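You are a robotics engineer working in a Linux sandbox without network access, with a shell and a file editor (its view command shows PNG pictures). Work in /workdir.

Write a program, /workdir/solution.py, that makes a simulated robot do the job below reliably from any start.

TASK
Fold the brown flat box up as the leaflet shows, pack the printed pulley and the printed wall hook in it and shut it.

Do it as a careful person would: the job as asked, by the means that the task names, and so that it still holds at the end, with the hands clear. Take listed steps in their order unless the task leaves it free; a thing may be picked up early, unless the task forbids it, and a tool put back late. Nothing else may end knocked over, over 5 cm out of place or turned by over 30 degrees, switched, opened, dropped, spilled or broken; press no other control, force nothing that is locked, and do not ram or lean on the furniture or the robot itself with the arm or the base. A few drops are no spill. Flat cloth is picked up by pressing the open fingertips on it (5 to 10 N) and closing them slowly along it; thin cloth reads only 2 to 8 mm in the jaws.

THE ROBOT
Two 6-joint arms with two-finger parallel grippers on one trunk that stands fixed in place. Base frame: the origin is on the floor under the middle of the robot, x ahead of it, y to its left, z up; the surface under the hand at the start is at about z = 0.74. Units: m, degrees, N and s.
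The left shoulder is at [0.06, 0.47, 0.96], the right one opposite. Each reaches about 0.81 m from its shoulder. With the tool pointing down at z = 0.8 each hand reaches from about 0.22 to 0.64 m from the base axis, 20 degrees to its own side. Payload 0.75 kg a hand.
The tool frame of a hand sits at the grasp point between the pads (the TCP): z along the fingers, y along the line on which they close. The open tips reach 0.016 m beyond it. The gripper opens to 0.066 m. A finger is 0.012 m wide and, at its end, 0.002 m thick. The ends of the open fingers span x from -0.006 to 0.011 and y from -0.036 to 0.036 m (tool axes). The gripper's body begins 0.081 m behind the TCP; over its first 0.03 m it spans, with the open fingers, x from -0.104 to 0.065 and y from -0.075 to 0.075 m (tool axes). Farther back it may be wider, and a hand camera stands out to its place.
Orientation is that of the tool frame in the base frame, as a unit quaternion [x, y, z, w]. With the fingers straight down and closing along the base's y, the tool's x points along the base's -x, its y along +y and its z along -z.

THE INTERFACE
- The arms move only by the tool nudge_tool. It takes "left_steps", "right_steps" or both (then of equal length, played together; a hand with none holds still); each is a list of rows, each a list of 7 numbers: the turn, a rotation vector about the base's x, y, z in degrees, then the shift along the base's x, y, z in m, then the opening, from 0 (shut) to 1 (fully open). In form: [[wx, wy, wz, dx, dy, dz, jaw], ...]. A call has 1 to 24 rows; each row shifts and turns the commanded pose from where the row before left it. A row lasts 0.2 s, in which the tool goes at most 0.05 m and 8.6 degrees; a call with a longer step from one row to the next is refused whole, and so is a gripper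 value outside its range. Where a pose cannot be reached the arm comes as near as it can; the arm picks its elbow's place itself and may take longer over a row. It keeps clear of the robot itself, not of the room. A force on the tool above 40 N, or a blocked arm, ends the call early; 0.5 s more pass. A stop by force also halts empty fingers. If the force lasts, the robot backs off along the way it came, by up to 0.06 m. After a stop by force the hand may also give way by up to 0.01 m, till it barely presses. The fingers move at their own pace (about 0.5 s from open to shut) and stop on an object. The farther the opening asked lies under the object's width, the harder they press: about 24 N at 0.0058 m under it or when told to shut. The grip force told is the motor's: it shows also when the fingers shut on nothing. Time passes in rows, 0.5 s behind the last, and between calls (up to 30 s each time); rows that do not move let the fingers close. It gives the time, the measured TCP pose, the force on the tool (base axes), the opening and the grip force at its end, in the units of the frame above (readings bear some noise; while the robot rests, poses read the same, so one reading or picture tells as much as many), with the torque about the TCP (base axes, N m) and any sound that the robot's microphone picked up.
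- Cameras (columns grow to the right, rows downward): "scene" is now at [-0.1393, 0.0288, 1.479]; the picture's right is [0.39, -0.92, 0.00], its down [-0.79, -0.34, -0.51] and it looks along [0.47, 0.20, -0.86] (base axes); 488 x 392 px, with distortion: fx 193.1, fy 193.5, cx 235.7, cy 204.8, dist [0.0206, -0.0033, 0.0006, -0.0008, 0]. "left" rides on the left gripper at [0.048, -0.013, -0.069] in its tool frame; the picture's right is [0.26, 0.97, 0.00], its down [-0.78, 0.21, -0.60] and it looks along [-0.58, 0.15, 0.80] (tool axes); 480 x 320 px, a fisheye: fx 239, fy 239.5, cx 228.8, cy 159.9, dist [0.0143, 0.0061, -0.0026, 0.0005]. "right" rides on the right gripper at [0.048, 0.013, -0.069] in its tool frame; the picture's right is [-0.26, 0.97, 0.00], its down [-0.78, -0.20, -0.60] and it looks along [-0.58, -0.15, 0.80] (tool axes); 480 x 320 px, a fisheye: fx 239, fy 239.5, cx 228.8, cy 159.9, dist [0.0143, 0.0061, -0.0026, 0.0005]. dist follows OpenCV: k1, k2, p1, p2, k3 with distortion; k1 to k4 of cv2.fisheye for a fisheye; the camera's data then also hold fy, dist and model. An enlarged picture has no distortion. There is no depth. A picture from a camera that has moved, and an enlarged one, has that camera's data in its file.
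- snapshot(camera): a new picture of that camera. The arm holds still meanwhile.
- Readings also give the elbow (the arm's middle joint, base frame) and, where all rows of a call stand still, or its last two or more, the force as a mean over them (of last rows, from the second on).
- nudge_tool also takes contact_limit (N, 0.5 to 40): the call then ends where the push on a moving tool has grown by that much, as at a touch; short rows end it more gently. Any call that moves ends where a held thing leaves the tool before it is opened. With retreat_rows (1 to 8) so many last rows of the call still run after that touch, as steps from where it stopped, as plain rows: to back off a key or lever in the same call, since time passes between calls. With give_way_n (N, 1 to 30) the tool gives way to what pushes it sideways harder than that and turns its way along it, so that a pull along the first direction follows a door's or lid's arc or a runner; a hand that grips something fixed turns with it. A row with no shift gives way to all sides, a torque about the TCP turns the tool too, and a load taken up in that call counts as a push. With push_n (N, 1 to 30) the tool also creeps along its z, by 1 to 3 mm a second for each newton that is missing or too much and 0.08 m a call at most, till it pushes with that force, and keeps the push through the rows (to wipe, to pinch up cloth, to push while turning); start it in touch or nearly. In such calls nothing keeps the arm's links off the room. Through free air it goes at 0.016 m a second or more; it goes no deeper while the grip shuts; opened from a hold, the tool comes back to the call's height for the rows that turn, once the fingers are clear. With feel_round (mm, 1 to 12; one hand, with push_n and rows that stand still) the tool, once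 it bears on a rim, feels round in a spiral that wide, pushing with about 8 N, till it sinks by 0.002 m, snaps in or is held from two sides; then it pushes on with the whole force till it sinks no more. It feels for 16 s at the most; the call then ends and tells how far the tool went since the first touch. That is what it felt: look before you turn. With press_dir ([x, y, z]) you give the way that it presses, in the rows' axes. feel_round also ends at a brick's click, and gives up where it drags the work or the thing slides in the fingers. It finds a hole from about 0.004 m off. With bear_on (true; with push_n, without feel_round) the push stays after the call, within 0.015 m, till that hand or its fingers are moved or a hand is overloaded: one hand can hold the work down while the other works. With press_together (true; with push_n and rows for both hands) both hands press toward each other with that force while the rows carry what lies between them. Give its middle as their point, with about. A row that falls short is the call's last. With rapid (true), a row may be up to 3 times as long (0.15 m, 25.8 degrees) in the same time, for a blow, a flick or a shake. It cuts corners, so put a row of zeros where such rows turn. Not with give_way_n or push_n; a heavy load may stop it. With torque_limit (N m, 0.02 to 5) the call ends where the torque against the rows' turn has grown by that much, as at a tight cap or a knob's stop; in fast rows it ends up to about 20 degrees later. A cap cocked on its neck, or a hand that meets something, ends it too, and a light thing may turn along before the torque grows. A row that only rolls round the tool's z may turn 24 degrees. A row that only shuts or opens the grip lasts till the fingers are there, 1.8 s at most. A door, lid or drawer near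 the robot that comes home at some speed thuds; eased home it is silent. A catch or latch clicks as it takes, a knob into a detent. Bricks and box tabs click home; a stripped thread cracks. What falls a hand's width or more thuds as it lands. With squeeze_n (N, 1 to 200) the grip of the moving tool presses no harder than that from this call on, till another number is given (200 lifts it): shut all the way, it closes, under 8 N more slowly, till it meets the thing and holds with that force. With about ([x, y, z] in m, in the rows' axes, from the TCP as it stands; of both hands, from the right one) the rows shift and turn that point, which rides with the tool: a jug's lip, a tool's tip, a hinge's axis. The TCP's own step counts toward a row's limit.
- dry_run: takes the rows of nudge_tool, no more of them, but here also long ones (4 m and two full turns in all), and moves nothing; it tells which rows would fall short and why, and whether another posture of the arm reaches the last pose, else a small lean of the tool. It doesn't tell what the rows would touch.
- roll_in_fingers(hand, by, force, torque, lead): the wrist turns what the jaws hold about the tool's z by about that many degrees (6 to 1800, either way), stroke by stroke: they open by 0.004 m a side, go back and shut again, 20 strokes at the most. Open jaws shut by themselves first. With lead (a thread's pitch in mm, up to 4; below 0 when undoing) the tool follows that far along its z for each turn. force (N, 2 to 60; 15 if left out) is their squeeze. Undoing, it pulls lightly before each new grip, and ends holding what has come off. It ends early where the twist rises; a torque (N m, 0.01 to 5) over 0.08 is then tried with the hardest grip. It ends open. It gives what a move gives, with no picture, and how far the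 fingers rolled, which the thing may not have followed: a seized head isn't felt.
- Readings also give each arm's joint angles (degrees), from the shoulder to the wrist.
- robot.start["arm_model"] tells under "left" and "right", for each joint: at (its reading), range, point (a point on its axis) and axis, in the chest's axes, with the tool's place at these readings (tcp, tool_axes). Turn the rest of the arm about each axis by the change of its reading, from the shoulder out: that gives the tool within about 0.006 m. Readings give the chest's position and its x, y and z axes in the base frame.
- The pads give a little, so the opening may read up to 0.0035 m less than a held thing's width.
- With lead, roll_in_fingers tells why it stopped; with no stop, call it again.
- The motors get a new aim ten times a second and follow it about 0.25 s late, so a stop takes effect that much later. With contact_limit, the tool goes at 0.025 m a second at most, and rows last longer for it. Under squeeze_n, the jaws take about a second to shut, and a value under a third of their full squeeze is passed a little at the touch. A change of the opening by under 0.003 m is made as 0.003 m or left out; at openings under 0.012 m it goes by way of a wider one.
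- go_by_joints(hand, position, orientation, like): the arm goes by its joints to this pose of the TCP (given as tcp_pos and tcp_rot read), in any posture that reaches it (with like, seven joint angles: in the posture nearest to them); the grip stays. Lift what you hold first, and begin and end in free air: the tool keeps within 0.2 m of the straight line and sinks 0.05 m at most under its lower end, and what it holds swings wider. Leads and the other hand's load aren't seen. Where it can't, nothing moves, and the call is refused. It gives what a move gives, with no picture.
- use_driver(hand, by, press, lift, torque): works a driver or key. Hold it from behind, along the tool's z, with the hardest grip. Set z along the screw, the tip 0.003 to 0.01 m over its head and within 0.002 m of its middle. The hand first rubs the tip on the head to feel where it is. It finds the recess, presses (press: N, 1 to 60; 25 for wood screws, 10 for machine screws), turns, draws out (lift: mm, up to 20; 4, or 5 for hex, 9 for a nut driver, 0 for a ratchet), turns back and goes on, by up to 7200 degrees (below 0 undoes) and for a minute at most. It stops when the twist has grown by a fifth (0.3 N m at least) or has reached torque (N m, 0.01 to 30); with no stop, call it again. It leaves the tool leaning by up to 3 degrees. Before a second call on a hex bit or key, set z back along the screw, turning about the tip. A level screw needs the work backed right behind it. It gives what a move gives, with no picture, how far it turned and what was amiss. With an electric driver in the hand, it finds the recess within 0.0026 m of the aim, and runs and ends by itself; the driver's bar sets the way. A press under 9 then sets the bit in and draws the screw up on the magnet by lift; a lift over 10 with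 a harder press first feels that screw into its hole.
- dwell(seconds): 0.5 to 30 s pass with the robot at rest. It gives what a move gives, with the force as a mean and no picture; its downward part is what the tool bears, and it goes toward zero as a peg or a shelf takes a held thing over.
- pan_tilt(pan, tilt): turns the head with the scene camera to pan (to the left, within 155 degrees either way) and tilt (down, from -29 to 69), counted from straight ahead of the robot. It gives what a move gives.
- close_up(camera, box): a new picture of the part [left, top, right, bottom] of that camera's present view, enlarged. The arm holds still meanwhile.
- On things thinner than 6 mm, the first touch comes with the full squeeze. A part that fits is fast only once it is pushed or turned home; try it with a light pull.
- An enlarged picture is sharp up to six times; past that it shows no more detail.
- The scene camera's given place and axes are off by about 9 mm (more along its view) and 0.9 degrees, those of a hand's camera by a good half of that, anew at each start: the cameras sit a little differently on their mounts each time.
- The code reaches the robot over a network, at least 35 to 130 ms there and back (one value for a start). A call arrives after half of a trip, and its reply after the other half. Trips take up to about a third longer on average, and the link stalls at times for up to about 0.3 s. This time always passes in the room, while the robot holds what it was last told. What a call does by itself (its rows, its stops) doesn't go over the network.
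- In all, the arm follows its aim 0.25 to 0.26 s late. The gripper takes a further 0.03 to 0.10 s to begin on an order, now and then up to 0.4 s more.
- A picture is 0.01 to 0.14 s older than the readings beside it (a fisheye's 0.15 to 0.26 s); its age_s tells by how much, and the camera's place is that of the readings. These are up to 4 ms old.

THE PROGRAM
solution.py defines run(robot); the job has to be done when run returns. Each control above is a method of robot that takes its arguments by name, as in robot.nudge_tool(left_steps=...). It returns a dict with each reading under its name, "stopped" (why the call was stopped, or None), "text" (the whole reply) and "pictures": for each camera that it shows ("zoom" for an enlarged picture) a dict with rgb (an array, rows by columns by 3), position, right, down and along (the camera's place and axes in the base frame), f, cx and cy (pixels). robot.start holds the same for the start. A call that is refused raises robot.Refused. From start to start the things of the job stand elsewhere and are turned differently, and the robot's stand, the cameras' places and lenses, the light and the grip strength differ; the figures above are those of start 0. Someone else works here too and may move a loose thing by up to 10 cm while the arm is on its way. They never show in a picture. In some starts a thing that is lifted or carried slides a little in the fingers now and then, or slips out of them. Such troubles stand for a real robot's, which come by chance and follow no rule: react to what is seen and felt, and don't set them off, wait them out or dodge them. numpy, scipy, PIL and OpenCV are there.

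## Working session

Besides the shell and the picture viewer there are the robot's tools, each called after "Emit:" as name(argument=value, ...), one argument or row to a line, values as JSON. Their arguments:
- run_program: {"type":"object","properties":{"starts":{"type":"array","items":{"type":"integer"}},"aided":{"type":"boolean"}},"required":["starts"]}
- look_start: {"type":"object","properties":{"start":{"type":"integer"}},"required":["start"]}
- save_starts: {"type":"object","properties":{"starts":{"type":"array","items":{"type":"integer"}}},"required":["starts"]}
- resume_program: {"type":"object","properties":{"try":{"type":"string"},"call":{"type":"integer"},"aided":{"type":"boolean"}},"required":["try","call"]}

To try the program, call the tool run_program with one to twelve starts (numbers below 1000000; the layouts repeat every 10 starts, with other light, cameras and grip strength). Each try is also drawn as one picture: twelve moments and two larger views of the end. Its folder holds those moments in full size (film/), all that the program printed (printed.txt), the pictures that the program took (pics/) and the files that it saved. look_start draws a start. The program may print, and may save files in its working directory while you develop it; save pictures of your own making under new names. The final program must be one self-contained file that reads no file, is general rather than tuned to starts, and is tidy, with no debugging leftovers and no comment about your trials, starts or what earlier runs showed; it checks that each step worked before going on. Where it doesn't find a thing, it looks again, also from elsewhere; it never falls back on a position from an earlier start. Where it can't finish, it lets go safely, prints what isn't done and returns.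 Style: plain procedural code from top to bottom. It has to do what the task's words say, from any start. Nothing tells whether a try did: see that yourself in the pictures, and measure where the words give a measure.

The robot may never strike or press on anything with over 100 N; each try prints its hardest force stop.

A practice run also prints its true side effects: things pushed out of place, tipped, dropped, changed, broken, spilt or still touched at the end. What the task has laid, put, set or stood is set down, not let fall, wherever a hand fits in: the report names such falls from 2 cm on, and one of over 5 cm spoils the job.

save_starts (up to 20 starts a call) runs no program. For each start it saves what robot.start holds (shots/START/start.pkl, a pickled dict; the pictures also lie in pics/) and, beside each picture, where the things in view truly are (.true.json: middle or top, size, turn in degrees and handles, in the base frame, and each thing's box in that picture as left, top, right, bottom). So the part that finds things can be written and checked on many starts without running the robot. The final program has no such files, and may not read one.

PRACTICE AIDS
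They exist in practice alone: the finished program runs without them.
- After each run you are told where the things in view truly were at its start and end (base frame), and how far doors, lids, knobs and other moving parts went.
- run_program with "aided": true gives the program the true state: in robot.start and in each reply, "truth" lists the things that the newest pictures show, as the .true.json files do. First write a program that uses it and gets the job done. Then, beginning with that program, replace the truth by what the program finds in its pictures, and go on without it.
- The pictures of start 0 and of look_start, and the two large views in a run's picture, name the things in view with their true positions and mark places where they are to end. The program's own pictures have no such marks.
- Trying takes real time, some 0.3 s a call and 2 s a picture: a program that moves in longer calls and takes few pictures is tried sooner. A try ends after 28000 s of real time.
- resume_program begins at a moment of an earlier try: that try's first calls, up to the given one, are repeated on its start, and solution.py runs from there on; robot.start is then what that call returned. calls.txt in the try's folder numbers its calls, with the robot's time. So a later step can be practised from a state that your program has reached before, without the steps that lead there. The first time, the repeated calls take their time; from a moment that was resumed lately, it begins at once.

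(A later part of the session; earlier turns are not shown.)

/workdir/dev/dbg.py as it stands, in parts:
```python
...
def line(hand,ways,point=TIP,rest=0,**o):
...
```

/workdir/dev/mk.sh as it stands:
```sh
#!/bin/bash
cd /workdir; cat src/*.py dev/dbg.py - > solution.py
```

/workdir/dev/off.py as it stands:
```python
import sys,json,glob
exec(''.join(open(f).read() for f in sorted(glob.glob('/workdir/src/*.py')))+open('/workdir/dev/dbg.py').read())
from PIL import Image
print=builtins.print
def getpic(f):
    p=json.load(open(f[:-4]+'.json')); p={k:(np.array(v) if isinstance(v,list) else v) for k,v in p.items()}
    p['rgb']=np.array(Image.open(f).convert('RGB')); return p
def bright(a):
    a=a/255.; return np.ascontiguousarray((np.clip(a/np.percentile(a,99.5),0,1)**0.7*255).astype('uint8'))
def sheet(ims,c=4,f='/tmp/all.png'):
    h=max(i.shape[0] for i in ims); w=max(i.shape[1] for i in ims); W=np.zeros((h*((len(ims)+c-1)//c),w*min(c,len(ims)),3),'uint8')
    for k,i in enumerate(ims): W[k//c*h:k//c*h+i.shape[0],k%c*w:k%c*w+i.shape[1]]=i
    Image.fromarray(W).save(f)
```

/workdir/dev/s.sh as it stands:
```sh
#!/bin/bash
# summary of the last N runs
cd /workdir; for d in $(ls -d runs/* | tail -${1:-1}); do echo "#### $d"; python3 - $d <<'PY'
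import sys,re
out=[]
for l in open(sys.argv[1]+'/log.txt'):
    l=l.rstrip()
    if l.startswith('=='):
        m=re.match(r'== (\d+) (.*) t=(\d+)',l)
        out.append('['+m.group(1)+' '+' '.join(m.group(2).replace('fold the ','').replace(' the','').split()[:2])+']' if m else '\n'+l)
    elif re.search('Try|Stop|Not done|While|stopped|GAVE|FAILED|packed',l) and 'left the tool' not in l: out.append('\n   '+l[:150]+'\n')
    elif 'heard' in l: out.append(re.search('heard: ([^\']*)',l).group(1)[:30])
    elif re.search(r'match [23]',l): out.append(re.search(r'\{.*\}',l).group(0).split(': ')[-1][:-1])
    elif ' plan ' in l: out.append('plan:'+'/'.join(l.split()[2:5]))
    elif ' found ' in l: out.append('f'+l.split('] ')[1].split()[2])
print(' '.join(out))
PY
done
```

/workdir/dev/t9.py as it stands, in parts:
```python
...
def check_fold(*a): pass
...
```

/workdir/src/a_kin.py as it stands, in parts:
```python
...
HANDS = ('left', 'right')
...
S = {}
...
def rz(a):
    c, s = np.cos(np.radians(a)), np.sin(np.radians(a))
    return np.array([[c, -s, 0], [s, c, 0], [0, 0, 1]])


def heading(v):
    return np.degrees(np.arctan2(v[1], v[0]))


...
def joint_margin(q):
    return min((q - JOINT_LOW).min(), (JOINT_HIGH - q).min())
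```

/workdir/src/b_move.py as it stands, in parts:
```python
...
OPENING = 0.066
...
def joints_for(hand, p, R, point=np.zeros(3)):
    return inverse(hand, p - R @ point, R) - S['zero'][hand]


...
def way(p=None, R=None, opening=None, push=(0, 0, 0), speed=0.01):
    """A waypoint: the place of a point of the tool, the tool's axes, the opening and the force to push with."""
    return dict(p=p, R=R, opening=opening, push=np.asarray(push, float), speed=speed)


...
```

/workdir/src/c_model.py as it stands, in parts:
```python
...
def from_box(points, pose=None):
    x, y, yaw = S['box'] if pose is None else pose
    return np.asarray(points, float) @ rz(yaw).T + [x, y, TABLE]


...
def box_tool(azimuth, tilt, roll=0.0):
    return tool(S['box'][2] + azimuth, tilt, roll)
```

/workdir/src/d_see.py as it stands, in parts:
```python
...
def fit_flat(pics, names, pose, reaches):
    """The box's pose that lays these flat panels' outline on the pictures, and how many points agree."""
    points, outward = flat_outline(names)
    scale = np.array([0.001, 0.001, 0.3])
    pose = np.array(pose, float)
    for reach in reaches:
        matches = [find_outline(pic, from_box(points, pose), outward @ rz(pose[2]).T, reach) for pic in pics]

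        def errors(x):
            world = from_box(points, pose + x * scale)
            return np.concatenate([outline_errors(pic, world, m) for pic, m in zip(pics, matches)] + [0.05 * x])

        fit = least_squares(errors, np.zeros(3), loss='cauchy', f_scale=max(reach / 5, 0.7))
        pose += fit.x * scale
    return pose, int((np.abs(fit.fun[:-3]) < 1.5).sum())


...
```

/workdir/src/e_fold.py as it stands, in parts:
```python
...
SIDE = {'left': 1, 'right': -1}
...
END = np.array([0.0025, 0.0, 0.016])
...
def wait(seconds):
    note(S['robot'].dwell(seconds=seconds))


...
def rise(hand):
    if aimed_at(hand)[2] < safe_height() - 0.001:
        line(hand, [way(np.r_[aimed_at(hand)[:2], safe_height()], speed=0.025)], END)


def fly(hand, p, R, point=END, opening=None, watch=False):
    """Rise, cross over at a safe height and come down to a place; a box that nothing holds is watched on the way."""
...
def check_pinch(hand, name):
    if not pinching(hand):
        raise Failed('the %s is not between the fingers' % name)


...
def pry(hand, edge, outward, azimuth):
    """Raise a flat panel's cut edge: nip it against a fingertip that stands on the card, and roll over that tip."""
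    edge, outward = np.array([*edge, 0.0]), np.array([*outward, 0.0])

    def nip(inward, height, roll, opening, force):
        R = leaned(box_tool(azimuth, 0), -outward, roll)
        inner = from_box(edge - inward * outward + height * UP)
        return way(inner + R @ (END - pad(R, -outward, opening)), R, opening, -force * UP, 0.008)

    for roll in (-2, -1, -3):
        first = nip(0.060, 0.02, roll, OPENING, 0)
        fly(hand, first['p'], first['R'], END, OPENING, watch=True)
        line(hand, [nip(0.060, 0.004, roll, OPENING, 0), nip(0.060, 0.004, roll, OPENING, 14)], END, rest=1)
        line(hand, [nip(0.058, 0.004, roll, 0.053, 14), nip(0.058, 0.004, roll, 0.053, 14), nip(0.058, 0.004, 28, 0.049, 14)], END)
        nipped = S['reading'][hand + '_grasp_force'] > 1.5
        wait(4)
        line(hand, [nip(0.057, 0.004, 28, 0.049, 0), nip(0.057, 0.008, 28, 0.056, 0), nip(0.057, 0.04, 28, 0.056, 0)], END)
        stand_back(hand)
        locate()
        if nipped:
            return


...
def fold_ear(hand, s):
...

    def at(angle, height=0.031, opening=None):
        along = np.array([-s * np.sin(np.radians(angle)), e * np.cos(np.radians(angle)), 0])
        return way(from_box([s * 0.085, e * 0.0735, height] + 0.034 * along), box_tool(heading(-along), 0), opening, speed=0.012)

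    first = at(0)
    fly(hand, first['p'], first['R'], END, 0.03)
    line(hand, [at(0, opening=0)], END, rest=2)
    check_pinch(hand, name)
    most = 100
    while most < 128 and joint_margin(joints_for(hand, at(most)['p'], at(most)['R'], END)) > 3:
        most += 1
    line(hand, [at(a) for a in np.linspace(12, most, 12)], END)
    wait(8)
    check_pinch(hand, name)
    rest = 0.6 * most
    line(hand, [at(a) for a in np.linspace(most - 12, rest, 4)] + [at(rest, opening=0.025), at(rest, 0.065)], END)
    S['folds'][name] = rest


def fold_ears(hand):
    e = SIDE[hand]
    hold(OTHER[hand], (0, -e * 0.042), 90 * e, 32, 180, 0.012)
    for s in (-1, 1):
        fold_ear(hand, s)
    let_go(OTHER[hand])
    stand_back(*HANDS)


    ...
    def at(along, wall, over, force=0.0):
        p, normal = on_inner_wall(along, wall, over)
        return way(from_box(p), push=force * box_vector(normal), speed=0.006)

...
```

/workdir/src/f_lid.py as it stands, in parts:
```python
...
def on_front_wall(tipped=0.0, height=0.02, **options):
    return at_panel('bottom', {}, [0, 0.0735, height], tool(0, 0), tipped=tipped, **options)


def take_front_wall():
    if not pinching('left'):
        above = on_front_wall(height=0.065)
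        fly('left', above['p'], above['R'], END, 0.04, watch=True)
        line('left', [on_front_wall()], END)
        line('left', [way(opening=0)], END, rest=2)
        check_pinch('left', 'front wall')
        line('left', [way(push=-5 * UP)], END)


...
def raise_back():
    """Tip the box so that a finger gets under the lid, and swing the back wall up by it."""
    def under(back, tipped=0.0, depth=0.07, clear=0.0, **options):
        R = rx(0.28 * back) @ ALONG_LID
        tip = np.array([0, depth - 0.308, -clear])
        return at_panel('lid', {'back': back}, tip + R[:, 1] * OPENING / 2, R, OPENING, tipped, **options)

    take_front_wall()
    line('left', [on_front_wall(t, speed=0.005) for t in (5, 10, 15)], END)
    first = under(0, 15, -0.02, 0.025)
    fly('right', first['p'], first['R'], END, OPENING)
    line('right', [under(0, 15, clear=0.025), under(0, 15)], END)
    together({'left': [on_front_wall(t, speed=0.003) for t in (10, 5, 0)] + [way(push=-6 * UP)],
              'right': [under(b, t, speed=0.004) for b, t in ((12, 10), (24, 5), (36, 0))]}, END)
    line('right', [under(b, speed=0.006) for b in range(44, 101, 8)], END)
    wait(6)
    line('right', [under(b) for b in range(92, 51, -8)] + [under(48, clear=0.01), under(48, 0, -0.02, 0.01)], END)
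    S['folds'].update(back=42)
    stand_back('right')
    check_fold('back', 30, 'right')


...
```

View /tmp/all.png

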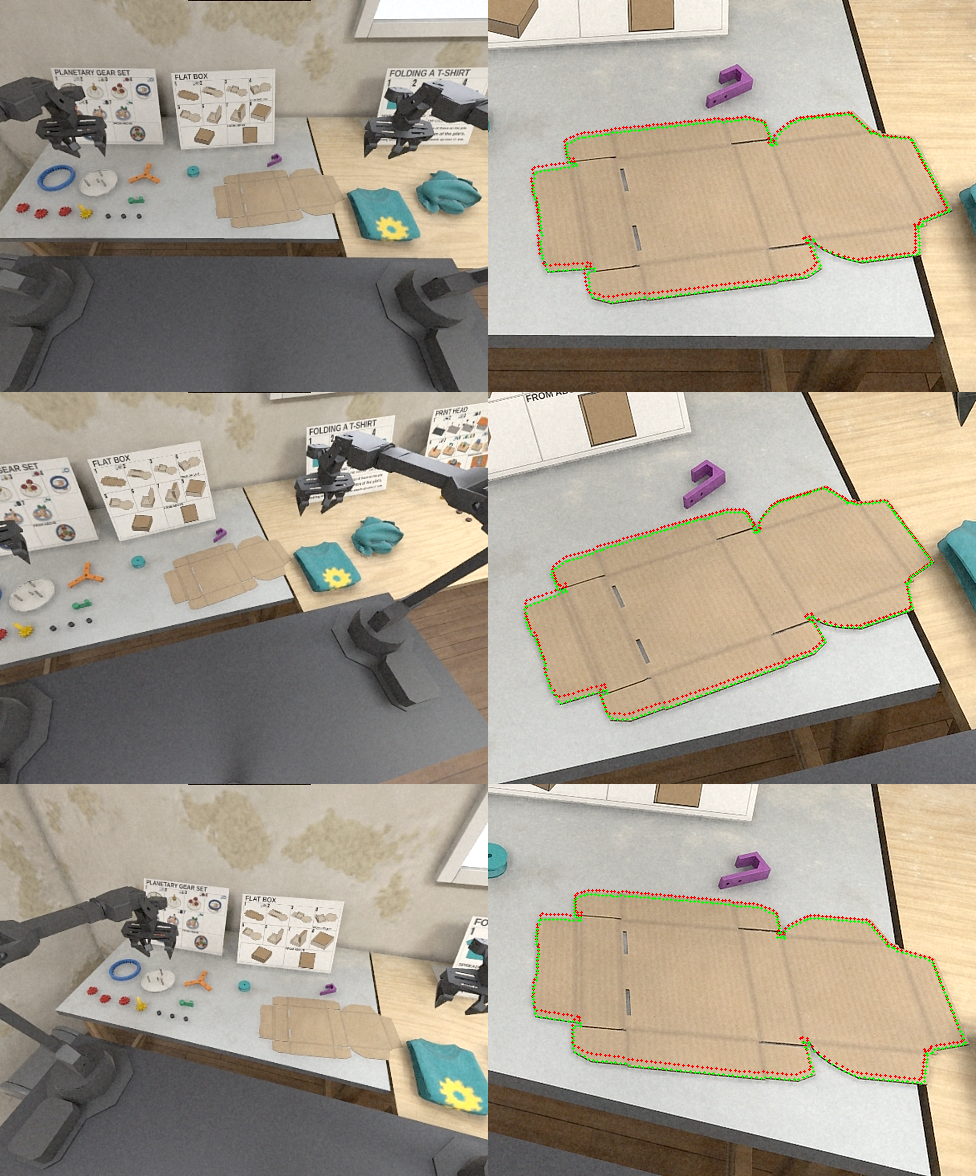

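```bash
cd /workdir; python3 - <<'E'
import re
def sub(f,a,b):
    s=open(f).read(); assert s.count(a)==1,(f,a,s.count(a)); open(f,'w').write(s.replace(a,b))
sub('src/d_see.py',"int((np.abs(fit.fun[:-3]) < 1.5).sum())","int((np.abs(fit.fun[:-3]) < 3).sum())")
sub('src/e_fold.py',"""nip(0.060, 0.004, roll, OPENING, 14)], END, rest=1)
        line(hand, [nip(0.058, 0.004, roll, 0.053, 14), nip(0.058, 0.004, roll, 0.053, 14), nip(0.058, 0.004, 28, 0.049, 14)], END)""",
"""nip(0.060, 0.004, roll, OPENING, 13)], END, rest=1)
        line(hand, [nip(0.058, 0.004, roll, 0.053, 13)] * 3 + [nip(0.058, 0.004, 28, 0.049, 7)], END)""")
sub('src/e_fold.py',"""    def at(angle, height=0.031, opening=None):
        along = np.array([-s * np.sin(np.radians(angle)), e * np.cos(np.radians(angle)), 0])
        return way(from_box([s * 0.085, e * 0.0735, height] + 0.034 * along), box_tool(heading(-along), 0), opening, speed=0.012)

    first = at(0)
    fly(hand, first['p'], first['R'], END, 0.03)
    line(hand, [at(0, opening=0)], END, rest=2)
    check_pinch(hand, name)
    most = 100
    while most < 128 and joint_margin(joints_for(hand, at(most)['p'], at(most)['R'], END)) > 3:
        most += 1
    line(hand, [at(a) for a in np.linspace(12, most, 12)], END)
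    wait(8)
    check_pinch(hand, name)
    rest = 0.6 * most
""","""    def at(angle, height=0.031, opening=None):
        along = np.array([-s * np.sin(np.radians(angle)), e * np.cos(np.radians(angle)), 0])
        p = from_box([s * 0.085, e * 0.0735, height] + 0.034 * along)
        # Near the end of the wrist's range the fingers turn a little less than the ear.
        for lag in range(20):
            R = box_tool(heading(-along) - s * e * lag, 0)
            if 0 < 168 - s * e * np.sign(angle - 90) * -joints_for(hand, p, R, END)[5] % 360 or angle < 110:
                break
        return way(p, R, opening, speed=0.012)

    first, most = at(0), 128 if e > 0 else 146
    fly(hand, first['p'], first['R'], END, 0.03)
    line(hand, [at(0, opening=0)], END, rest=2)
    check_pinch(hand, name)
    line(hand, [at(a) for a in np.linspace(12, most, 12)], END)
    wait(8)
    check_pinch(hand, name)
    rest = 0.6 * most
""")
E
cat > /tmp/t2.py <<'E'
exec(open('/workdir/dev/off.py').read())
S.update(zero={h:np.zeros(6) for h in HANDS})
for hand,pose in (('right',(0.418,-0.055,-12)),('left',(0.42,0.085,0))):
  S['box']=np.array(pose); e=SIDE[hand]
  for s in (-1,1):
    o=[]
    for angle in (0,60,100,128,140,146):
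        along = np.array([-s * np.sin(np.radians(angle)), e * np.cos(np.radians(angle)), 0])
        p = from_box([s * 0.085, e * 0.0735, .031] + 0.034 * along)
        q=joints_for(hand,p,box_tool(heading(-along),0),END); o.append('%d:%.0f(h%.0f,m%.0f)'%(angle,q[5],heading(-along),joint_margin(q)))
    print(hand,s,*o)
E
python3 /tmp/t2.py
```

```text
right -1 0:-25(h90,m39) 60:-88(h150,m36) 100:-127(h-170,m33) 128:-154(h-142,m17) 140:-165(h-130,m6) 146:-170(h-124,m1)
right 1 0:-43(h90,m25) 60:21(h30,m26) 100:62(h-10,m23) 128:91(h-38,m20) 140:103(h-50,m19) 146:109(h-56,m18)
left -1 0:44(h-90,m36) 60:106(h-150,m38) 100:144(h170,m27) 128:170(h142,m1) 140:-179(h130,m-8) 146:-173(h124,m-2)
left 1 0:58(h-90,m22) 60:-5(h-30,m25) 100:-47(h10,m23) 128:-76(h38,m20) 140:-88(h50,m19) 146:-94(h56,m18)
```

```bash
cd /workdir; python3 - <<'E'
s=open('src/e_fold.py').read()
a=s.index("    def at(angle, height=0.031, opening=None):"); b=s.index("def fold_ears")
s=s[:a]+'''    def at(angle, height=0.031, opening=None):
        p = from_box([s * 0.085, e * 0.0735, height] + rz(s * e * angle) @ [0, e * 0.034, 0])
        return way(p, box_tool(e * (s * min(angle, wrist_stop) - 90), 0), opening, speed=0.012)

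    # The back wall jams on ears that stick out, so the back ears are bent farther.
    most, wrist_stop = 128 if e > 0 else 147, 100
    while wrist_stop < most and joint_margin(joints_for(hand, at(wrist_stop)['p'], at(wrist_stop)['R'], END)) > 4:
        wrist_stop += 1
    first = at(0)
    fly(hand, first['p'], first['R'], END, 0.03)
    line(hand, [at(0, opening=0)], END, rest=2)
    check_pinch(hand, name)
    line(hand, [at(a) for a in np.linspace(12, most, 12)], END)
    wait(9)
    check_pinch(hand, name)
    rest = 0.6 * most
    line(hand, [at(a) for a in np.linspace(most - 12, rest, 4)] + [at(rest, opening=0.025), at(rest, 0.065)], END)
    S['folds'][name] = rest


'''+s[b:]
open('src/e_fold.py','w').write(s)
def sub(f,a,b):
    s=open(f).read(); assert s.count(a)==1,(f,a,s.count(a)); open(f,'w').write(s.replace(a,b))
sub('src/f_lid.py','''    take_front_wall()
    line('left', [on_front_wall(t, speed=0.005) for t in (5, 10, 15)], END)
''','''    take_front_wall()
    fly('right', from_box([0, -0.115, 0.028]), box_tool(90, 45), END, OPENING)
    line('right', [way(from_box([0, -0.062, 0.028])), way(from_box([0, -0.115, 0.035]), speed=0.02)], END)
    rise('right')
    line('left', [on_front_wall(t, speed=0.005) for t in (5, 10, 15)], END)
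''')
sub('src/f_lid.py',"""    check_fold('back', 30, 'right')""","""    check_fold('back', 30, 'right')""")
E
dev/mk.sh </dev/null
```

```text
(no output)
```

Emit:
run_program(
  starts=[0,2,6],
  aided=true,
)

```text
start 0: the program ran to its end; ended at 744 s after 423 calls; force stops 0; side effects: none; picture: runs/050_start0/film.png
truly, at the start (base frame, m): brown flat box middle [0.435, 0.032, 0.741], turned 151.0 degrees; printed pulley middle [0.636, 0.155, 0.749], turned 121.0 degrees; brown flat box inside top [0.434, 0.03, 0.743], turned 151.0 degrees; printed wall hook middle [0.626, -0.047, 0.749], turned -62.0 degrees; planet gear middle [0.385, 0.695, 0.752], turned 101.0 degrees; planet gear middle [0.41, 0.772, 0.752], turned 112.0 degrees; brown flat box lid middle [0.339, -0.139, 0.741], turned to -0.0 degrees (shut 90.0, open 0.0); brown flat box back wall middle [0.386, -0.056, 0.741], turned to -0.0 degrees (shut 90.0, open 0.0); brown flat box right lid wing middle [0.254, -0.095, 0.741], turned to 0.0 degrees (shut 90.0, open 0.0); brown flat box left lid wing middle [0.42, -0.189, 0.741], turned to 0.0 degrees (shut 90.0, open 0.0); brown flat box lid flap middle [0.294, -0.218, 0.741], turned to 0.0 degrees (shut 90.0, open 0.0); brown flat box right back ear middle [0.294, -0.004, 0.741], turned to 0.0 degrees (shut 90.0, open 0.0); brown flat box left back ear middle [0.478, -0.107, 0.741], turned to 0.0 degrees (shut 90.0, open 0.0); sun gear middle [0.385, 0.535, 0.769], turned -83.0 degrees; brown flat box right side middle [0.343, 0.084, 0.741], turned to -0.0 degrees (shut 90.0, open 0.0); brown flat box left side middle [0.527, -0.02, 0.741], turned to -0.0 degrees (shut 90.0, open 0.0)
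truly, at the end (base frame, m): brown flat box middle [0.417, 0.1, 0.741], turned 160.0 degrees; printed pulley middle [0.636, 0.155, 0.749], turned 121.0 degrees; brown flat box inside top [0.417, 0.098, 0.743], turned 160.0 degrees; printed wall hook middle [0.629, -0.048, 0.749], turned -64.0 degrees; brown flat box inner wall middle [0.447, 0.183, 0.801], turned to 68.6 degrees (shut 90.0, open 0.0); brown flat box right front ear middle [0.387, 0.195, 0.772], turned to 76.6 degrees (shut 90.0, open 0.0); brown flat box wall top middle [0.453, 0.199, 0.784], turned to 19.9 degrees (shut 90.0, open 0.0); brown flat box right side middle [0.335, 0.129, 0.765], turned to 74.5 degrees (shut 90.0, open 0.0); brown flat box front wall middle [0.448, 0.185, 0.761], turned to 53.8 degrees (shut 90.0, open 0.0); brown flat box left front ear middle [0.498, 0.154, 0.771], turned to 79.5 degrees (shut 90.0, open 0.0); brown flat box right back ear middle [0.33, 0.044, 0.771], turned to 71.3 degrees (shut 90.0, open 0.0); folded teal t-shirt middle [0.392, -0.515, 0.771], turned -89.0 degrees; brown flat box left side middle [0.498, 0.071, 0.765], turned to 78.9 degrees (shut 90.0, open 0.0); pin cap middle [0.375, 0.345, 0.746], turned 90.0 degrees; folded teal t-shirt middle [0.395, -0.511, 0.75], turned -91.0 degrees; brown flat box lid flap middle [0.321, -0.17, 0.761], turned to 0.4 degrees (shut 90.0, open 0.0)
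truly, parts that move: brown flat box lid turns from 90 (shut) to 0 (open) degrees: -0 at the start, -0.8 to 0.2 on the way, -0.8 at the end; brown flat box back wall turns from 90 (shut) to 0 (open) degrees: -0 at the start, -0 to 23.5 on the way, 5.8 at the end; brown flat box right lid wing turns from 90 (shut) to 0 (open) degrees: 0 at the start, 0 to 0.8 on the way, 0.7 at the end; brown flat box left lid wing turns from 90 (shut) to 0 (open) degrees: 0 at the start, 0 to 0.5 on the way, 0.4 at the end; brown flat box lid flap turns from 90 (shut) to 0 (open) degrees: 0 at the start, 0 to 0.5 on the way, 0.4 at the end; brown flat box right back ear turns from 90 (shut) to 0 (open) degrees: 0 at the start, -5.3 to 145.9 on the way, 71.3 at the end; brown flat box left back ear turns from 90 (shut) to 0 (open) degrees: 0 at the start, -1.4 to 149.2 on the way, 71.4 at the end; brown flat box right side turns from 90 (shut) to 0 (open) degrees: -0 at the start, -0 to 137.1 on the way, 74.5 at the end

start 2: the program ran to its end; ended at 1108 s after 610 calls; force stops 0; side effects: none; picture: runs/050_start2/film.png
truly, at the start (base frame, m): brown flat box middle [0.472, -0.099, 0.741], turned -171.0 degrees; printed pulley middle [0.596, 0.175, 0.749], turned 124.0 degrees; brown flat box inside top [0.472, -0.101, 0.743], turned -171.0 degrees; printed wall hook middle [0.665, -0.156, 0.749], turned -58.0 degrees; brown flat box right front ear middle [0.352, -0.014, 0.741], turned to -0.0 degrees (shut 90.0, open 0.0); brown flat box inner wall middle [0.448, 0.054, 0.741], turned to 0.0 degrees (shut 90.0, open 0.0); brown flat box wall top middle [0.452, 0.028, 0.741], turned to 0.0 degrees (shut 90.0, open 0.0); brown flat box front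 wall middle [0.457, 0.0, 0.741], turned to -0.0 degrees (shut 90.0, open 0.0); brown flat box right back ear middle [0.384, -0.215, 0.741], turned to 0.0 degrees (shut 90.0, open 0.0); brown flat box right side middle [0.368, -0.116, 0.741], turned to -0.0 degrees (shut 90.0, open 0.0); brown flat box right lid wing middle [0.409, -0.311, 0.741], turned to 0.0 degrees (shut 90.0, open 0.0); brown flat box back wall middle [0.488, -0.199, 0.741], turned to -0.0 degrees (shut 90.0, open 0.0); brown flat box left front ear middle [0.561, 0.019, 0.741], turned to -0.0 degrees (shut 90.0, open 0.0); pin cap middle [0.375, 0.345, 0.746], turned 90.0 degrees; brown flat box lid middle [0.503, -0.293, 0.741], turned to 0.0 degrees (shut 90.0, open 0.0); gear crank middle [0.445, 0.372, 0.754], turned -90.0 degrees
truly, at the end (base frame, m): brown flat box middle [0.413, 0.041, 0.741], turned -174.0 degrees; brown flat box wall top middle [0.406, 0.114, 0.79], turned to 88.6 degrees (shut 90.0, open 0.0); brown flat box front wall middle [0.406, 0.118, 0.766], turned to 89.4 degrees (shut 90.0, open 0.0); brown flat box lid flap middle [0.407, 0.106, 0.769], turned to 86.9 degrees (shut 90.0, open 0.0); brown flat box inner wall middle [0.407, 0.111, 0.766], turned to 90.6 degrees (shut 90.0, open 0.0); brown flat box lid middle [0.414, 0.034, 0.789], turned to 92.8 degrees (shut 90.0, open 0.0); brown flat box right lid wing middle [0.337, 0.03, 0.771], turned to 87.7 degrees (shut 90.0, open 0.0); pin cap middle [0.375, 0.345, 0.746], turned 90.0 degrees; brown flat box right side middle [0.332, 0.033, 0.766], turned to 89.3 degrees (shut 90.0, open 0.0); folded teal t-shirt middle [0.392, -0.515, 0.771], turned -89.0 degrees; brown flat box left lid wing middle [0.491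, 0.045, 0.771], turned to 87.7 degrees (shut 90.0, open 0.0); brown flat box left side middle [0.495, 0.049, 0.766], turned to 89.3 degrees (shut 90.0, open 0.0); folded teal t-shirt middle [0.395, -0.511, 0.75], turned -91.0 degrees; gear crank middle [0.445, 0.372, 0.754], turned -90.0 degrees; pin cap middle [0.375, 0.4, 0.746], turned 90.0 degrees; brown flat box back wall middle [0.421, -0.036, 0.766], turned to 87.6 degrees (shut 90.0, open 0.0)
truly, parts that move: brown flat box right front ear turns from 90 (shut) to 0 (open) degrees: -0 at the start, -2.7 to 118.1 on the way, 89.6 at the end; brown flat box inner wall turns from 90 (shut) to 0 (open) degrees: 0 at the start, -1.3 to 109.4 on the way, 90.6 at the end; brown flat box wall top turns from 90 (shut) to 0 (open) degrees: 0 at the start, 0 to 97.9 on the way, 88.6 at the end; brown flat box front wall turns from 90 (shut) to 0 (open) degrees: -0 at the start, -0.2 to 96 on the way, 89.4 at the end; brown flat box right back ear turns from 90 (shut) to 0 (open) degrees: 0 at the start, -2.7 to 144.7 on the way, 89.7 at the end; brown flat box right side turns from 90 (shut) to 0 (open) degrees: -0 at the start, -0 to 135.8 on the way, 89.3 at the end; brown flat box right lid wing turns from 90 (shut) to 0 (open) degrees: 0 at the start, 0 to 140.1 on the way, 87.7 at the end; brown flat box back wall turns from 90 (shut) to 0 (open) degrees: -0 at the start, -1.1 to 90.6 on the way, 87.6 at the end

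start 6: the program ran to its end; ended at 732 s after 413 calls; force stops 0; side effects: none; picture: runs/050_start6/film.png
truly, at the start (base frame, m): brown flat box middle [0.434, 0.014, 0.741], turned 170.0 degrees; printed pulley middle [0.653, 0.134, 0.749], turned 99.0 degrees; brown flat box inside top [0.434, 0.012, 0.743], turned 170.0 degrees; printed wall hook middle [0.566, -0.216, 0.749], turned -100.0 degrees; brown flat box lid middle [0.4, -0.18, 0.741], turned to 0.0 degrees (shut 90.0, open 0.0); brown flat box lid flap middle [0.384, -0.269, 0.741], turned to 0.0 degrees (shut 90.0, open 0.0); brown flat box right lid wing middle [0.306, -0.166, 0.741], turned to 0.0 degrees (shut 90.0, open 0.0); planet gear middle [0.385, 0.695, 0.752], turned 101.0 degrees; brown flat box left lid wing middle [0.494, -0.199, 0.741], turned to 0.0 degrees (shut 90.0, open 0.0); brown flat box back wall middle [0.417, -0.086, 0.741], turned to -0.0 degrees (shut 90.0, open 0.0); planet gear middle [0.41, 0.772, 0.752], turned 112.0 degrees; brown flat box right back ear middle [0.313, -0.067, 0.741], turned to 0.0 degrees (shut 90.0, open 0.0); brown flat box left back ear middle [0.521, -0.103, 0.741], turned to 0.0 degrees (shut 90.0, open 0.0); sun gear middle [0.385, 0.535, 0.769], turned -83.0 degrees; brown flat box right side middle [0.33, 0.032, 0.741], turned to -0.0 degrees (shut 90.0, open 0.0); ring gear middle [0.56, 0.715, 0.748], turned -90.0 degrees
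truly, at the end (base frame, m): brown flat box middle [0.412, 0.104, 0.741], turned -175.0 degrees; printed pulley middle [0.653, 0.134, 0.749], turned 99.0 degrees; brown flat box inside top [0.412, 0.103, 0.743], turned -175.0 degrees; printed wall hook middle [0.569, -0.217, 0.749], turned -104.0 degrees; brown flat box inner wall middle [0.404, 0.202, 0.794], turned to 75.8 degrees (shut 90.0, open 0.0); brown flat box wall top middle [0.402, 0.219, 0.776], turned to 24.0 degrees (shut 90.0, open 0.0); brown flat box right front ear middle [0.348, 0.18, 0.77], turned to 75.1 degrees (shut 90.0, open 0.0); brown flat box front wall middle [0.404, 0.199, 0.757], turned to 40.0 degrees (shut 90.0, open 0.0); brown flat box left front ear middle [0.463, 0.189, 0.77], turned to 76.1 degrees (shut 90.0, open 0.0); brown flat box right side middle [0.326, 0.097, 0.765], turned to 80.3 degrees (shut 90.0, open 0.0); brown flat box left side middle [0.497, 0.111, 0.765], turned to 79.4 degrees (shut 90.0, open 0.0); folded teal t-shirt middle [0.392, -0.515, 0.771], turned -89.0 degrees; pin cap middle [0.375, 0.345, 0.746], turned 90.0 degrees; brown flat box right back ear middle [0.358, 0.017, 0.769], turned to 70.5 degrees (shut 90.0, open 0.0); brown flat box lid flap middle [0.435, -0.181, 0.758], turned to 0.4 degrees (shut 90.0, open 0.0); folded teal t-shirt middle [0.395, -0.511, 0.75], turned -91.0 degrees
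truly, parts that move: brown flat box lid turns from 90 (shut) to 0 (open) degrees: 0 at the start, -1.4 to 9.3 on the way, -1 at the end; brown flat box lid flap turns from 90 (shut) to 0 (open) degrees: 0 at the start, 0 to 0.4 on the way, 0.4 at the end; brown flat box right lid wing turns from 90 (shut) to 0 (open) degrees: 0 at the start, 0 to 0.9 on the way, 0.8 at the end; brown flat box left lid wing turns from 90 (shut) to 0 (open) degrees: 0 at the start, 0 to 0.5 on the way, 0.4 at the end; brown flat box back wall turns from 90 (shut) to 0 (open) degrees: -0 at the start, -0 to 24.6 on the way, 5.1 at the end; brown flat box right back ear turns from 90 (shut) to 0 (open) degrees: 0 at the start, -3.1 to 147.4 on the way, 70.5 at the end; brown flat box left back ear turns from 90 (shut) to 0 (open) degrees: 0 at the start, -1.8 to 148.3 on the way, 70.9 at the end; brown flat box right side turns from 90 (shut) to 0 (open) degrees: -0 at the start, -0 to 136 on the way, 80.3 at the end
```

```bash
cd /workdir; dev/s.sh 3
```

```text
#### runs/050_start0
[40 near side] 113 [102 far side] 82 [175 back ears] [198 front ears] [253 front wall] 54 [306 lock front] 
   Trying to lock the front wall: the tabs did not click.
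 
      ! 392 ['stopped in row 9 (left hand): the arm was blocked; the commanded pose is now the measured ']
 
   Trying to lock the front wall: a move was stopped: stopped in row 9 (left hand): the arm was blocked; the commanded pose is now the measured one.
 
   Trying to lock the front wall: the box has moved.
 
   Trying to lock the front wall: the box has moved.
 
   Not done: lock the front wall, fold the back wall up, fold the near wing in, fold the far wing in, fold the flap in, pack the pulley, pack the wall ho
 
== end 423 t=744 box [-11 7 1] 0/0 sN=74 sF=79 fN=77 fF=80 bN=71 bF=71 F=54 T=20 I=69 B=6
#### runs/050_start2
[81 near side] 85 [181 far side] 82 [254 back ears] [277 front ears] [332 front wall] 52 [363 lock front] click, click 92 [408 back wall] 0 
   Trying to fold the back wall up: the back stands at only 0 degrees.
 42 [466 near wing] 102 [481 far wing] 78 [494 flap in] 58 [507 pack pulley] f0.96 plan:left/10/0 f0.95 [531 pack wall] f0.91 plan:right/30/180 f0.93 plan:right/5/0 f0.90 [565 shut lid] 90 90 
   The box is folded, packed and shut.
 
== end 610 t=1107 box [-6 14 1] 3/0 sN=89 sF=89 fN=90 fF=90 bN=90 bF=90 F=89 T=89 I=91 B=88 L=93 wN=88 wF=88 P=87
#### runs/050_start6
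[40 near side] 89 [86 far side] 83 [154 back ears] [177 front ears] [232 front wall] 54 [263 lock front] 
   Trying to lock the front wall: the tabs did not click.
 
      ! 333 ['stopped in row 9 (left hand): the arm was blocked; the commanded pose is now the measured ']
 
   Trying to lock the front wall: a move was stopped: stopped in row 9 (left hand): the arm was blocked; the commanded pose is now the measured one.
 
   Trying to lock the front wall: the tabs did not click.
 
   Trying to lock the front wall: the box has moved.
 
   Not done: lock the front wall, fold the back wall up, fold the near wing in, fold the far wing in, fold the flap in, pack the pulley, pack the wall ho
 
== end 413 t=732 box [-6 5 1] 0/0 sN=80 sF=79 fN=75 fF=76 bN=70 bF=71 F=40 T=24 I=76 B=5
```

View /workdir/runs/050_start2/film.png

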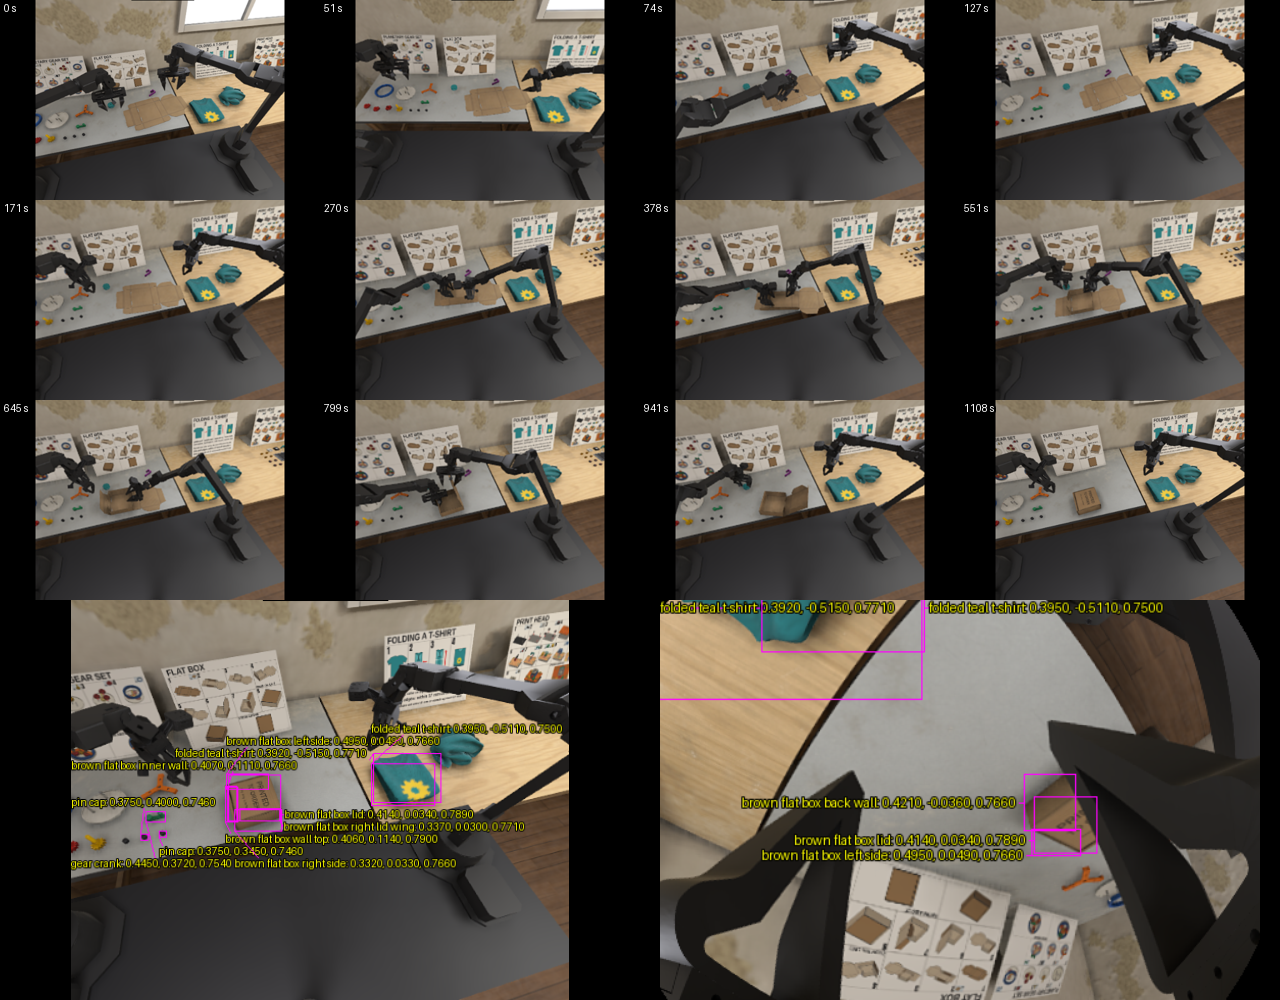

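```bash
cd /workdir; for k in 0 6 2; do echo "### $k"; awk '/== .* lock the/{f=1} /== .* back wall/{f=0} f' runs/050_start$k/log.txt | grep -v match | head -22 | cut -c1-170; done;  awk '/== .* back wall/{f=1} /== .* near wing/{f=0} f' runs/050_start2/log.txt | cut -c1-170
```

```text
### 0
== 306 lock the front wall t=549 box [-1 5 1] 1/0 sN=76 sF=76 fN=78 fF=78 bN=86 bF=88 F=53 T=22 I=13
307 located [0.430 0.068 -1.843] None box [2 6 1] 1/0 sN=76 sF=76 fN=78 fF=78 bN=86 bF=88 F=53 T=22 I=13 t=549
320 rise:2 l [4 15 108] e [1 -1 -2] F [-1 2 -8] g9/0 box [9 0 1] 0/0
321 rise:2 r [10 -189 107] e [2 1 -3] F [-2 -2 -8] g8/0 box [9 0 1] 0/0
323 located [0.427 0.079 -0.558] None box [2 6 1] 1/0 sN=76 sF=76 fN=77 fF=77 bN=86 bF=88 F=52 T=22 I=13 t=568
328 lock_front:4 r [-1 -75 47] e [-1 2 -2] F [-2 0 13] g64/0 box [2 6 1] 1/0 sF=78 F=51
329 lock_front:5 r [0 -73 43] e [0 2 0] F [-9 -9 20] g55/0 box [2 6 1] 1/0 sN=83 sF=83 fN=81 fF=81 F=49
332 roll_inner_wall:20 l [1 101 70] e [1 1 -0] F [-12 6 4] g53/0 box [3 6 1] 1/0 fN=87 fF=87 bN=89 bF=91 F=75
333 roll_inner_wall:21 r [-0 -73 36] e [-0 1 -2] F [-12 -9 21] g40/0 box [2 6 1] 1/0 sN=92 sF=92 fN=89 fF=89 bF=90
335 roll_inner_wall:23 l [-2 61 6] e [-2 -1 -1] F [-6 3 5] g34/0 box [3 6 1] 1/0 F=90 T=68 I=79
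336 roll_inner_wall:24 l [-0 70 5] e [-0 -3 -3] F [15 -15 -3] g8/18 box [3 4 2] 1/1 bN=92 bF=94 I=111
337 roll_inner_wall:29 l [-1 71 4] e [-1 -3 -4] F [10 -11 14] g8/18 box [3 4 1] 1/0
338 roll_inner_wall:30 l [-1 71 4] e [-1 -3 -4] F [9 -10 14] g8/18 box [3 4 1] 1/0
339 roll_inner_wall:31 l [1 74 74] e [1 0 -1] F [0 0 -8] g30/0 box [3 4 1] 1/0 F=54 T=39 I=64
340 lock_front:7 r [1 -72 38] e [1 2 0] F [11 12 -0] g43/0 box [3 4 1] 1/0 sN=90 sF=89 fF=87
342 press_ridge:4 l [-1 70 51] e [-1 -0 -1] F [4 -3 32] g50/0 box [3 4 1] 1/0 bN=90 bF=92 F=52 T=43 I=80
343 press_ridge:5 l [-1 70 69] e [-1 -0 -1] F [-0 1 -7] g50/0 box [3 4 1] 1/0 T=39 I=64
345 press_ridge:4 l [-0 67 51] e [-0 -1 -1] F [6 -4 34] g50/0 box [3 4 1] 1/0 sF=91 fF=91 I=84
346 press_ridge:5 l [-2 67 67] e [-2 -0 -3] F [-2 3 -9] g50/0 box [3 4 1] 1/0 fF=88 I=64
348 press_ridge:4 l [0 74 51] e [0 1 -1] F [-6 6 32] g50/0 box [3 4 1] 1/0 T=45 I=78
349 press_ridge:5 l [2 74 68] e [2 0 -2] F [-0 1 -7] g50/0 box [3 4 1] 1/0 F=50 T=39 I=64
350 lock_front:12 r [1 -77 67] e [1 -0 -3] F [10 10 -10] g50/0 box [2 4 1] 1/0 sN=81 sF=79 fN=79 fF=78 bN=87 bF=89
### 6
== 263 lock the front wall t=476 box [1 1 1] 1/0 sN=76 sF=76 fN=78 fF=78 bN=87 bF=87 F=53 T=20 I=14
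264 located [0.427 0.074 -1.382] None box [3 1 1] 0/0 sN=76 sF=76 fN=78 fF=78 bN=87 bF=87 F=53 T=20 I=14 t=476
277 rise:2 l [2 14 108] e [-1 -0 -2] F [0 1 -9] g8/0 box [7 -2 2] 0/0
278 rise:2 r [5 -188 106] e [-1 -0 -4] F [-2 -1 -8] g8/0 box [7 -2 2] 0/0
280 located [0.425 0.082 -0.152] None box [2 1 2] 0/0 sN=76 sF=76 fN=77 fF=77 bN=87 bF=87 F=52 T=20 I=14 t=494
285 lock_front:4 r [-2 -76 48] e [-2 1 -1] F [-1 -1 14] g64/0 box [1 1 1] 0/0 sN=78 F=51
286 lock_front:5 r [-1 -73 42] e [-1 2 -1] F [-11 -10 20] g51/0 box [1 1 1] 0/0 sN=87 sF=85 fN=85 fF=83 bN=90 bF=91 F=49
289 roll_inner_wall:20 l [0 99 70] e [0 -1 0] F [-10 7 5] g52/0 box [2 1 1] 0/0 fN=88 fF=88 F=77
290 roll_inner_wall:21 r [-2 -71 37] e [-2 3 -1] F [-10 -10 21] g40/0 box [2 1 1] 0/0 sN=92 sF=92 fF=89 bN=93
292 roll_inner_wall:23 l [1 60 8] e [1 -1 1] F [0 -1 6] g34/1 box [2 -0 1] 0/0 bN=95 bF=95 F=90 T=65 I=82
293 roll_inner_wall:24 l [-0 71 5] e [-0 -2 -3] F [15 -15 -2] g8/14 box [1 -1 1] 0/0 fN=90 bN=97 I=115
294 roll_inner_wall:29 l [-0 72 5] e [-0 -2 -3] F [-4 1 14] g8/14 box [1 -1 1] 0/0
295 roll_inner_wall:30 l [-0 72 5] e [-0 -2 -3] F [-2 -0 14] g8/14 box [1 -1 1] 0/0
296 roll_inner_wall:31 l [-0 74 72] e [-0 0 -3] F [-1 0 -9] g30/0 box [1 -1 1] 0/0 F=54 T=36 I=67
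297 lock_front:7 r [-1 -70 38] e [-1 4 -0] F [4 6 2] g42/0 box [1 -1 1] 0/0 sF=90 fF=88
299 press_ridge:4 l [-1 71 49] e [-1 0 -3] F [-4 4 31] g50/0 box [1 -1 1] 0/0 fN=88 bN=96 F=49 T=41 I=82
300 press_ridge:5 l [-2 71 68] e [-2 0 -2] F [1 -0 -9] g50/0 box [1 -1 1] 0/0 T=36 I=67
302 press_ridge:4 l [-1 67 50] e [-1 -1 -2] F [1 -0 31] g50/0 box [1 -1 1] 0/0 T=38 I=86
303 press_ridge:5 l [-1 67 68] e [-1 -1 -2] F [-0 0 -8] g50/0 box [1 -1 1] 0/0 T=36 I=67
305 press_ridge:4 l [-1 75 49] e [-1 2 -3] F [-2 2 28] g50/0 box [1 -1 1] 0/0 F=46 T=42 I=82
306 press_ridge:5 l [1 74 70] e [1 1 0] F [1 0 -9] g50/0 box [1 -1 1] 0/0 F=48 T=36 I=67
307 lock_front:12 r [0 -77 66] e [0 0 -4] F [13 12 -11] g50/0 box [1 -1 1] 0/0 sN=80 sF=79 fN=78 fF=78 bN=88 bF=88
### 2
== 363 lock the front wall t=619 box [-5 -4 1] -0/0 sN=76 sF=76 fN=78 fF=78 bN=85 bF=86 F=54 T=27 I=6
364 located [0.429 0.075 -1.714] None box [-5 -4 1] -0/0 sN=76 sF=76 fN=78 fF=78 bN=85 bF=86 F=54 T=27 I=6 t=619
377 rise:2 l [3 14 108] e [-0 -2 -2] F [-1 1 -9] g8/0 box [0 -4 1] -1/0
378 rise:2 r [8 -187 105] e [2 0 -5] F [-1 -0 -8] g8/0 box [0 -4 1] -1/0
380 located [0.424 0.085 -0.415] None box [-4 -4 1] -1/0 sN=76 sF=76 fN=77 fF=77 bN=85 bF=86 F=52 T=26 I=6 t=637
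385 lock_front:4 r [-0 -78 45] e [-0 -1 -4] F [-4 -4 14] g65/0 box [-4 -4 1] -1/0 sN=77 sF=77 F=52
386 lock_front:5 r [0 -74 42] e [0 1 -1] F [-8 -9 19] g55/0 box [-4 -4 1] -1/0 sN=82 sF=82 fN=80 fF=80 bN=89 bF=90 F=49
389 roll_inner_wall:20 l [2 97 70] e [2 -2 -0] F [-11 6 5] g53/0 box [-4 -4 1] -1/0 fN=87 fF=87 F=77 T=28
390 roll_inner_wall:21 r [-0 -73 34] e [-0 1 -4] F [-9 -9 20] g38/0 box [-4 -4 1] -1/0 sN=90 sF=90 fN=89 fF=89
   ! 392 ['stopped in row 4 (left hand): the held thing left the tool; the commanded pose is now the ']
393 roll_inner_wall:23 l [1 59 6] e [1 -2 -1] F [2 -3 0] g33/1 box [-3 -7 1] -1/0 bN=94 bF=96 F=88 T=96 I=54
394 roll_inner_wall:24 l [-1 71 11] e [-1 -3 3] F [14 -17 -9] g8/28 box [-5 -7 4] 0/2 sN=92 sF=92 T=71 I=109 B=2
395 roll_inner_wall:29 l [-3 73 6] e [-3 -1 -2] F [6 -9 11] g8/27 box [-5 -5 1] 1/0 bN=91 bF=90 T=73 I=108 B=0
396 roll_inner_wall:30 l [-3 73 5] e [-3 -1 -3] F [6 -9 10] g8/33 box [-5 -5 1] 1/0
397 roll_inner_wall:31 l [2 74 80] e [2 0 5] F [-2 1 -8] g30/0 box [-5 -5 1] 1/0 T=76 I=103
398 lock_front:7 r [-1 -73 36] e [-1 1 -2] F [0 2 -4] g44/0 box [-5 -5 1] 1/0 sN=89 sF=89
   ! 400 ['heard: click, click']
400 press_ridge:4 l [-2 71 50] e [-2 1 -2] F [-1 0 32] g50/0 box [-5 -5 2] 1/0 bN=86 bF=87 T=90 I=89
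401 press_ridge:5 l [-2 70 69] e [-2 -0 -1] F [3 -2 -8] g50/0 box [-8 -2 2] 1/0 bF=84
402 lock_front:12 r [5 -74 81] e [5 3 11] F [11 13 -10] g50/0 box [-6 -2 1] 1/0
403 rise:2 l [-2 71 109] e [-2 0 -1] F [-1 0 -8] g50/0 box [-6 -2 1] 1/0
404 rise:2 r [5 -43 123] e [5 2 13] F [10 10 -8] g50/0 box [-6 -2 1] 1/0
== 408 fold the back wall up t=691 box [-6 -2 1] 1/0 sN=89 sF=89 fN=90 fF=90 bN=86 bF=84 F=89 T=91 I=89
409   match 1 [5.2 4.3 0.6] {} 0.94
409 located [0.422 0.087 1.578] None box [-4 -4 1] -1/0 sN=89 sF=89 fN=90 fF=90 bN=86 bF=84 F=89 T=91 I=89 t=691
411   match 1 [5.3 4.1 0.6] {} 0.93
413   match 1 [5.3 4.1 0.6] {} 0.94
414 take_front_wall:4 l [-1 73 20] e [-1 -1 -0] F [3 -2 5] g40/0 box [-4 -4 1] -1/0
415 take_front_wall:5 l [-2 74 18] e [-2 0 -2] F [4 -4 8] g8/33 box [-4 -4 1] -1/0
416 take_front_wall:7 l [-2 74 18] e [-2 0 -2] F [6 -5 13] g8/33 box [-4 -4 1] -1/0
417 carry_box:7 l [-1 78 18] e [-1 4 -2] F [-7 11 12] g8/33 box [-4 0 1] 0/0
418   match 1 [5.5 5.0 0.0] {} 0.94
418 located [0.400 0.024 5.156] None box [-4 -4 1] -0/0 sN=89 sF=89 fN=90 fF=90 bN=86 bF=84 F=90 T=91 I=90 t=703
421 raise_back:9 r [2 -113 42] e [2 2 7] F [11 8 -10] g66/0 box [-4 -4 1] -0/0 bF=87
422 rise:2 r [3 -112 115] e [3 3 5] F [-1 1 -9] g66/0 box [-4 -4 1] -0/0
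423 raise_back:11 l [-2 80 19] e [-2 1 -1] F [10 -13 -7] g8/33 box [-5 1 21] -0/14
426 raise_back:14 r [4 -217 119] e [4 2 6] F [12 0 -11] g66/0 box [-5 1 23] -0/14 L=-3
429 raise_back:17 r [2 -17 179] e [2 2 9] F [-17 -18 -4] g66/0 box [-5 -0 2] -0/0 F=90 L=0
432 raise_back:19 r [2 -232 214] e [2 2 6] F [-0 2 -9] g66/0 box [-5 -0 2] -0/0
433 rise:2 r [2 -232 216] e [2 2 6] F [1 1 -8] g66/0 box [-5 -0 2] -0/0
436   match 2 [5.1 5.0 0.2] {'back': 0} 0.91
Trying to fold the back wall up: the back stands at only 0 degrees.
438 back_off:6 l [-1 76 73] e [-1 1 -1] F [-1 0 -9] g28/0 box [-5 -0 2] -0/0
439 rise:2 l [-1 78 109] e [-1 2 -1] F [-0 1 -8] g28/0 box [-5 -0 2] -0/0
441   match 1 [5.6 4.5 0.4] {} 0.94
441 located [0.399 0.027 5.588] None box [-4 -3 2] -1/0 sN=89 sF=89 fN=90 fF=90 bN=86 bF=87 F=89 T=90 I=90 t=756
443   match 1 [4.6 4.8 0.6] {} 0.94
445   match 1 [4.6 4.8 0.6] {} 0.93
446 take_front_wall:4 l [-1 73 20] e [-1 -1 -0] F [-0 0 4] g40/0 box [-4 -3 2] -1/0
447 take_front_wall:5 l [-2 73 19] e [-2 -1 -1] F [-0 0 6] g8/33 box [-4 -3 2] -1/0 I=91
448 take_front_wall:7 l [-2 73 18] e [-2 -1 -2] F [3 -3 15] g8/33 box [-4 -3 2] -1/0
451 raise_back:9 r [2 -113 35] e [2 2 0] F [13 8 -10] g66/0 box [-4 -3 2] -1/0
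452 rise:2 r [3 -113 110] e [3 2 0] F [-2 -0 -10] g66/0 box [-4 -3 2] -1/0
453 raise_back:11 l [-1 78 19] e [-1 -1 -2] F [10 -14 -8] g8/33 box [-4 -0 21] -1/14
456 raise_back:14 r [2 -220 113] e [2 -1 -1] F [13 -1 -11] g66/0 box [-3 0 22] 0/14
459 raise_back:17 r [3 -20 174] e [3 -1 3] F [-19 -19 -4] g66/0 box [-3 -3 4] 0/2 B=90 L=10
462 raise_back:19 r [2 -234 208] e [2 1 -0] F [-1 1 -9] g66/0 box [-4 -2 2] 0/0 B=43 L=0
463 rise:2 r [2 -234 210] e [2 0 -0] F [-0 1 -9] g66/0 box [-4 -2 2] 0/0
466   match 2 [7.6 6.8 -0.4] {'back': 42} 0.86
```

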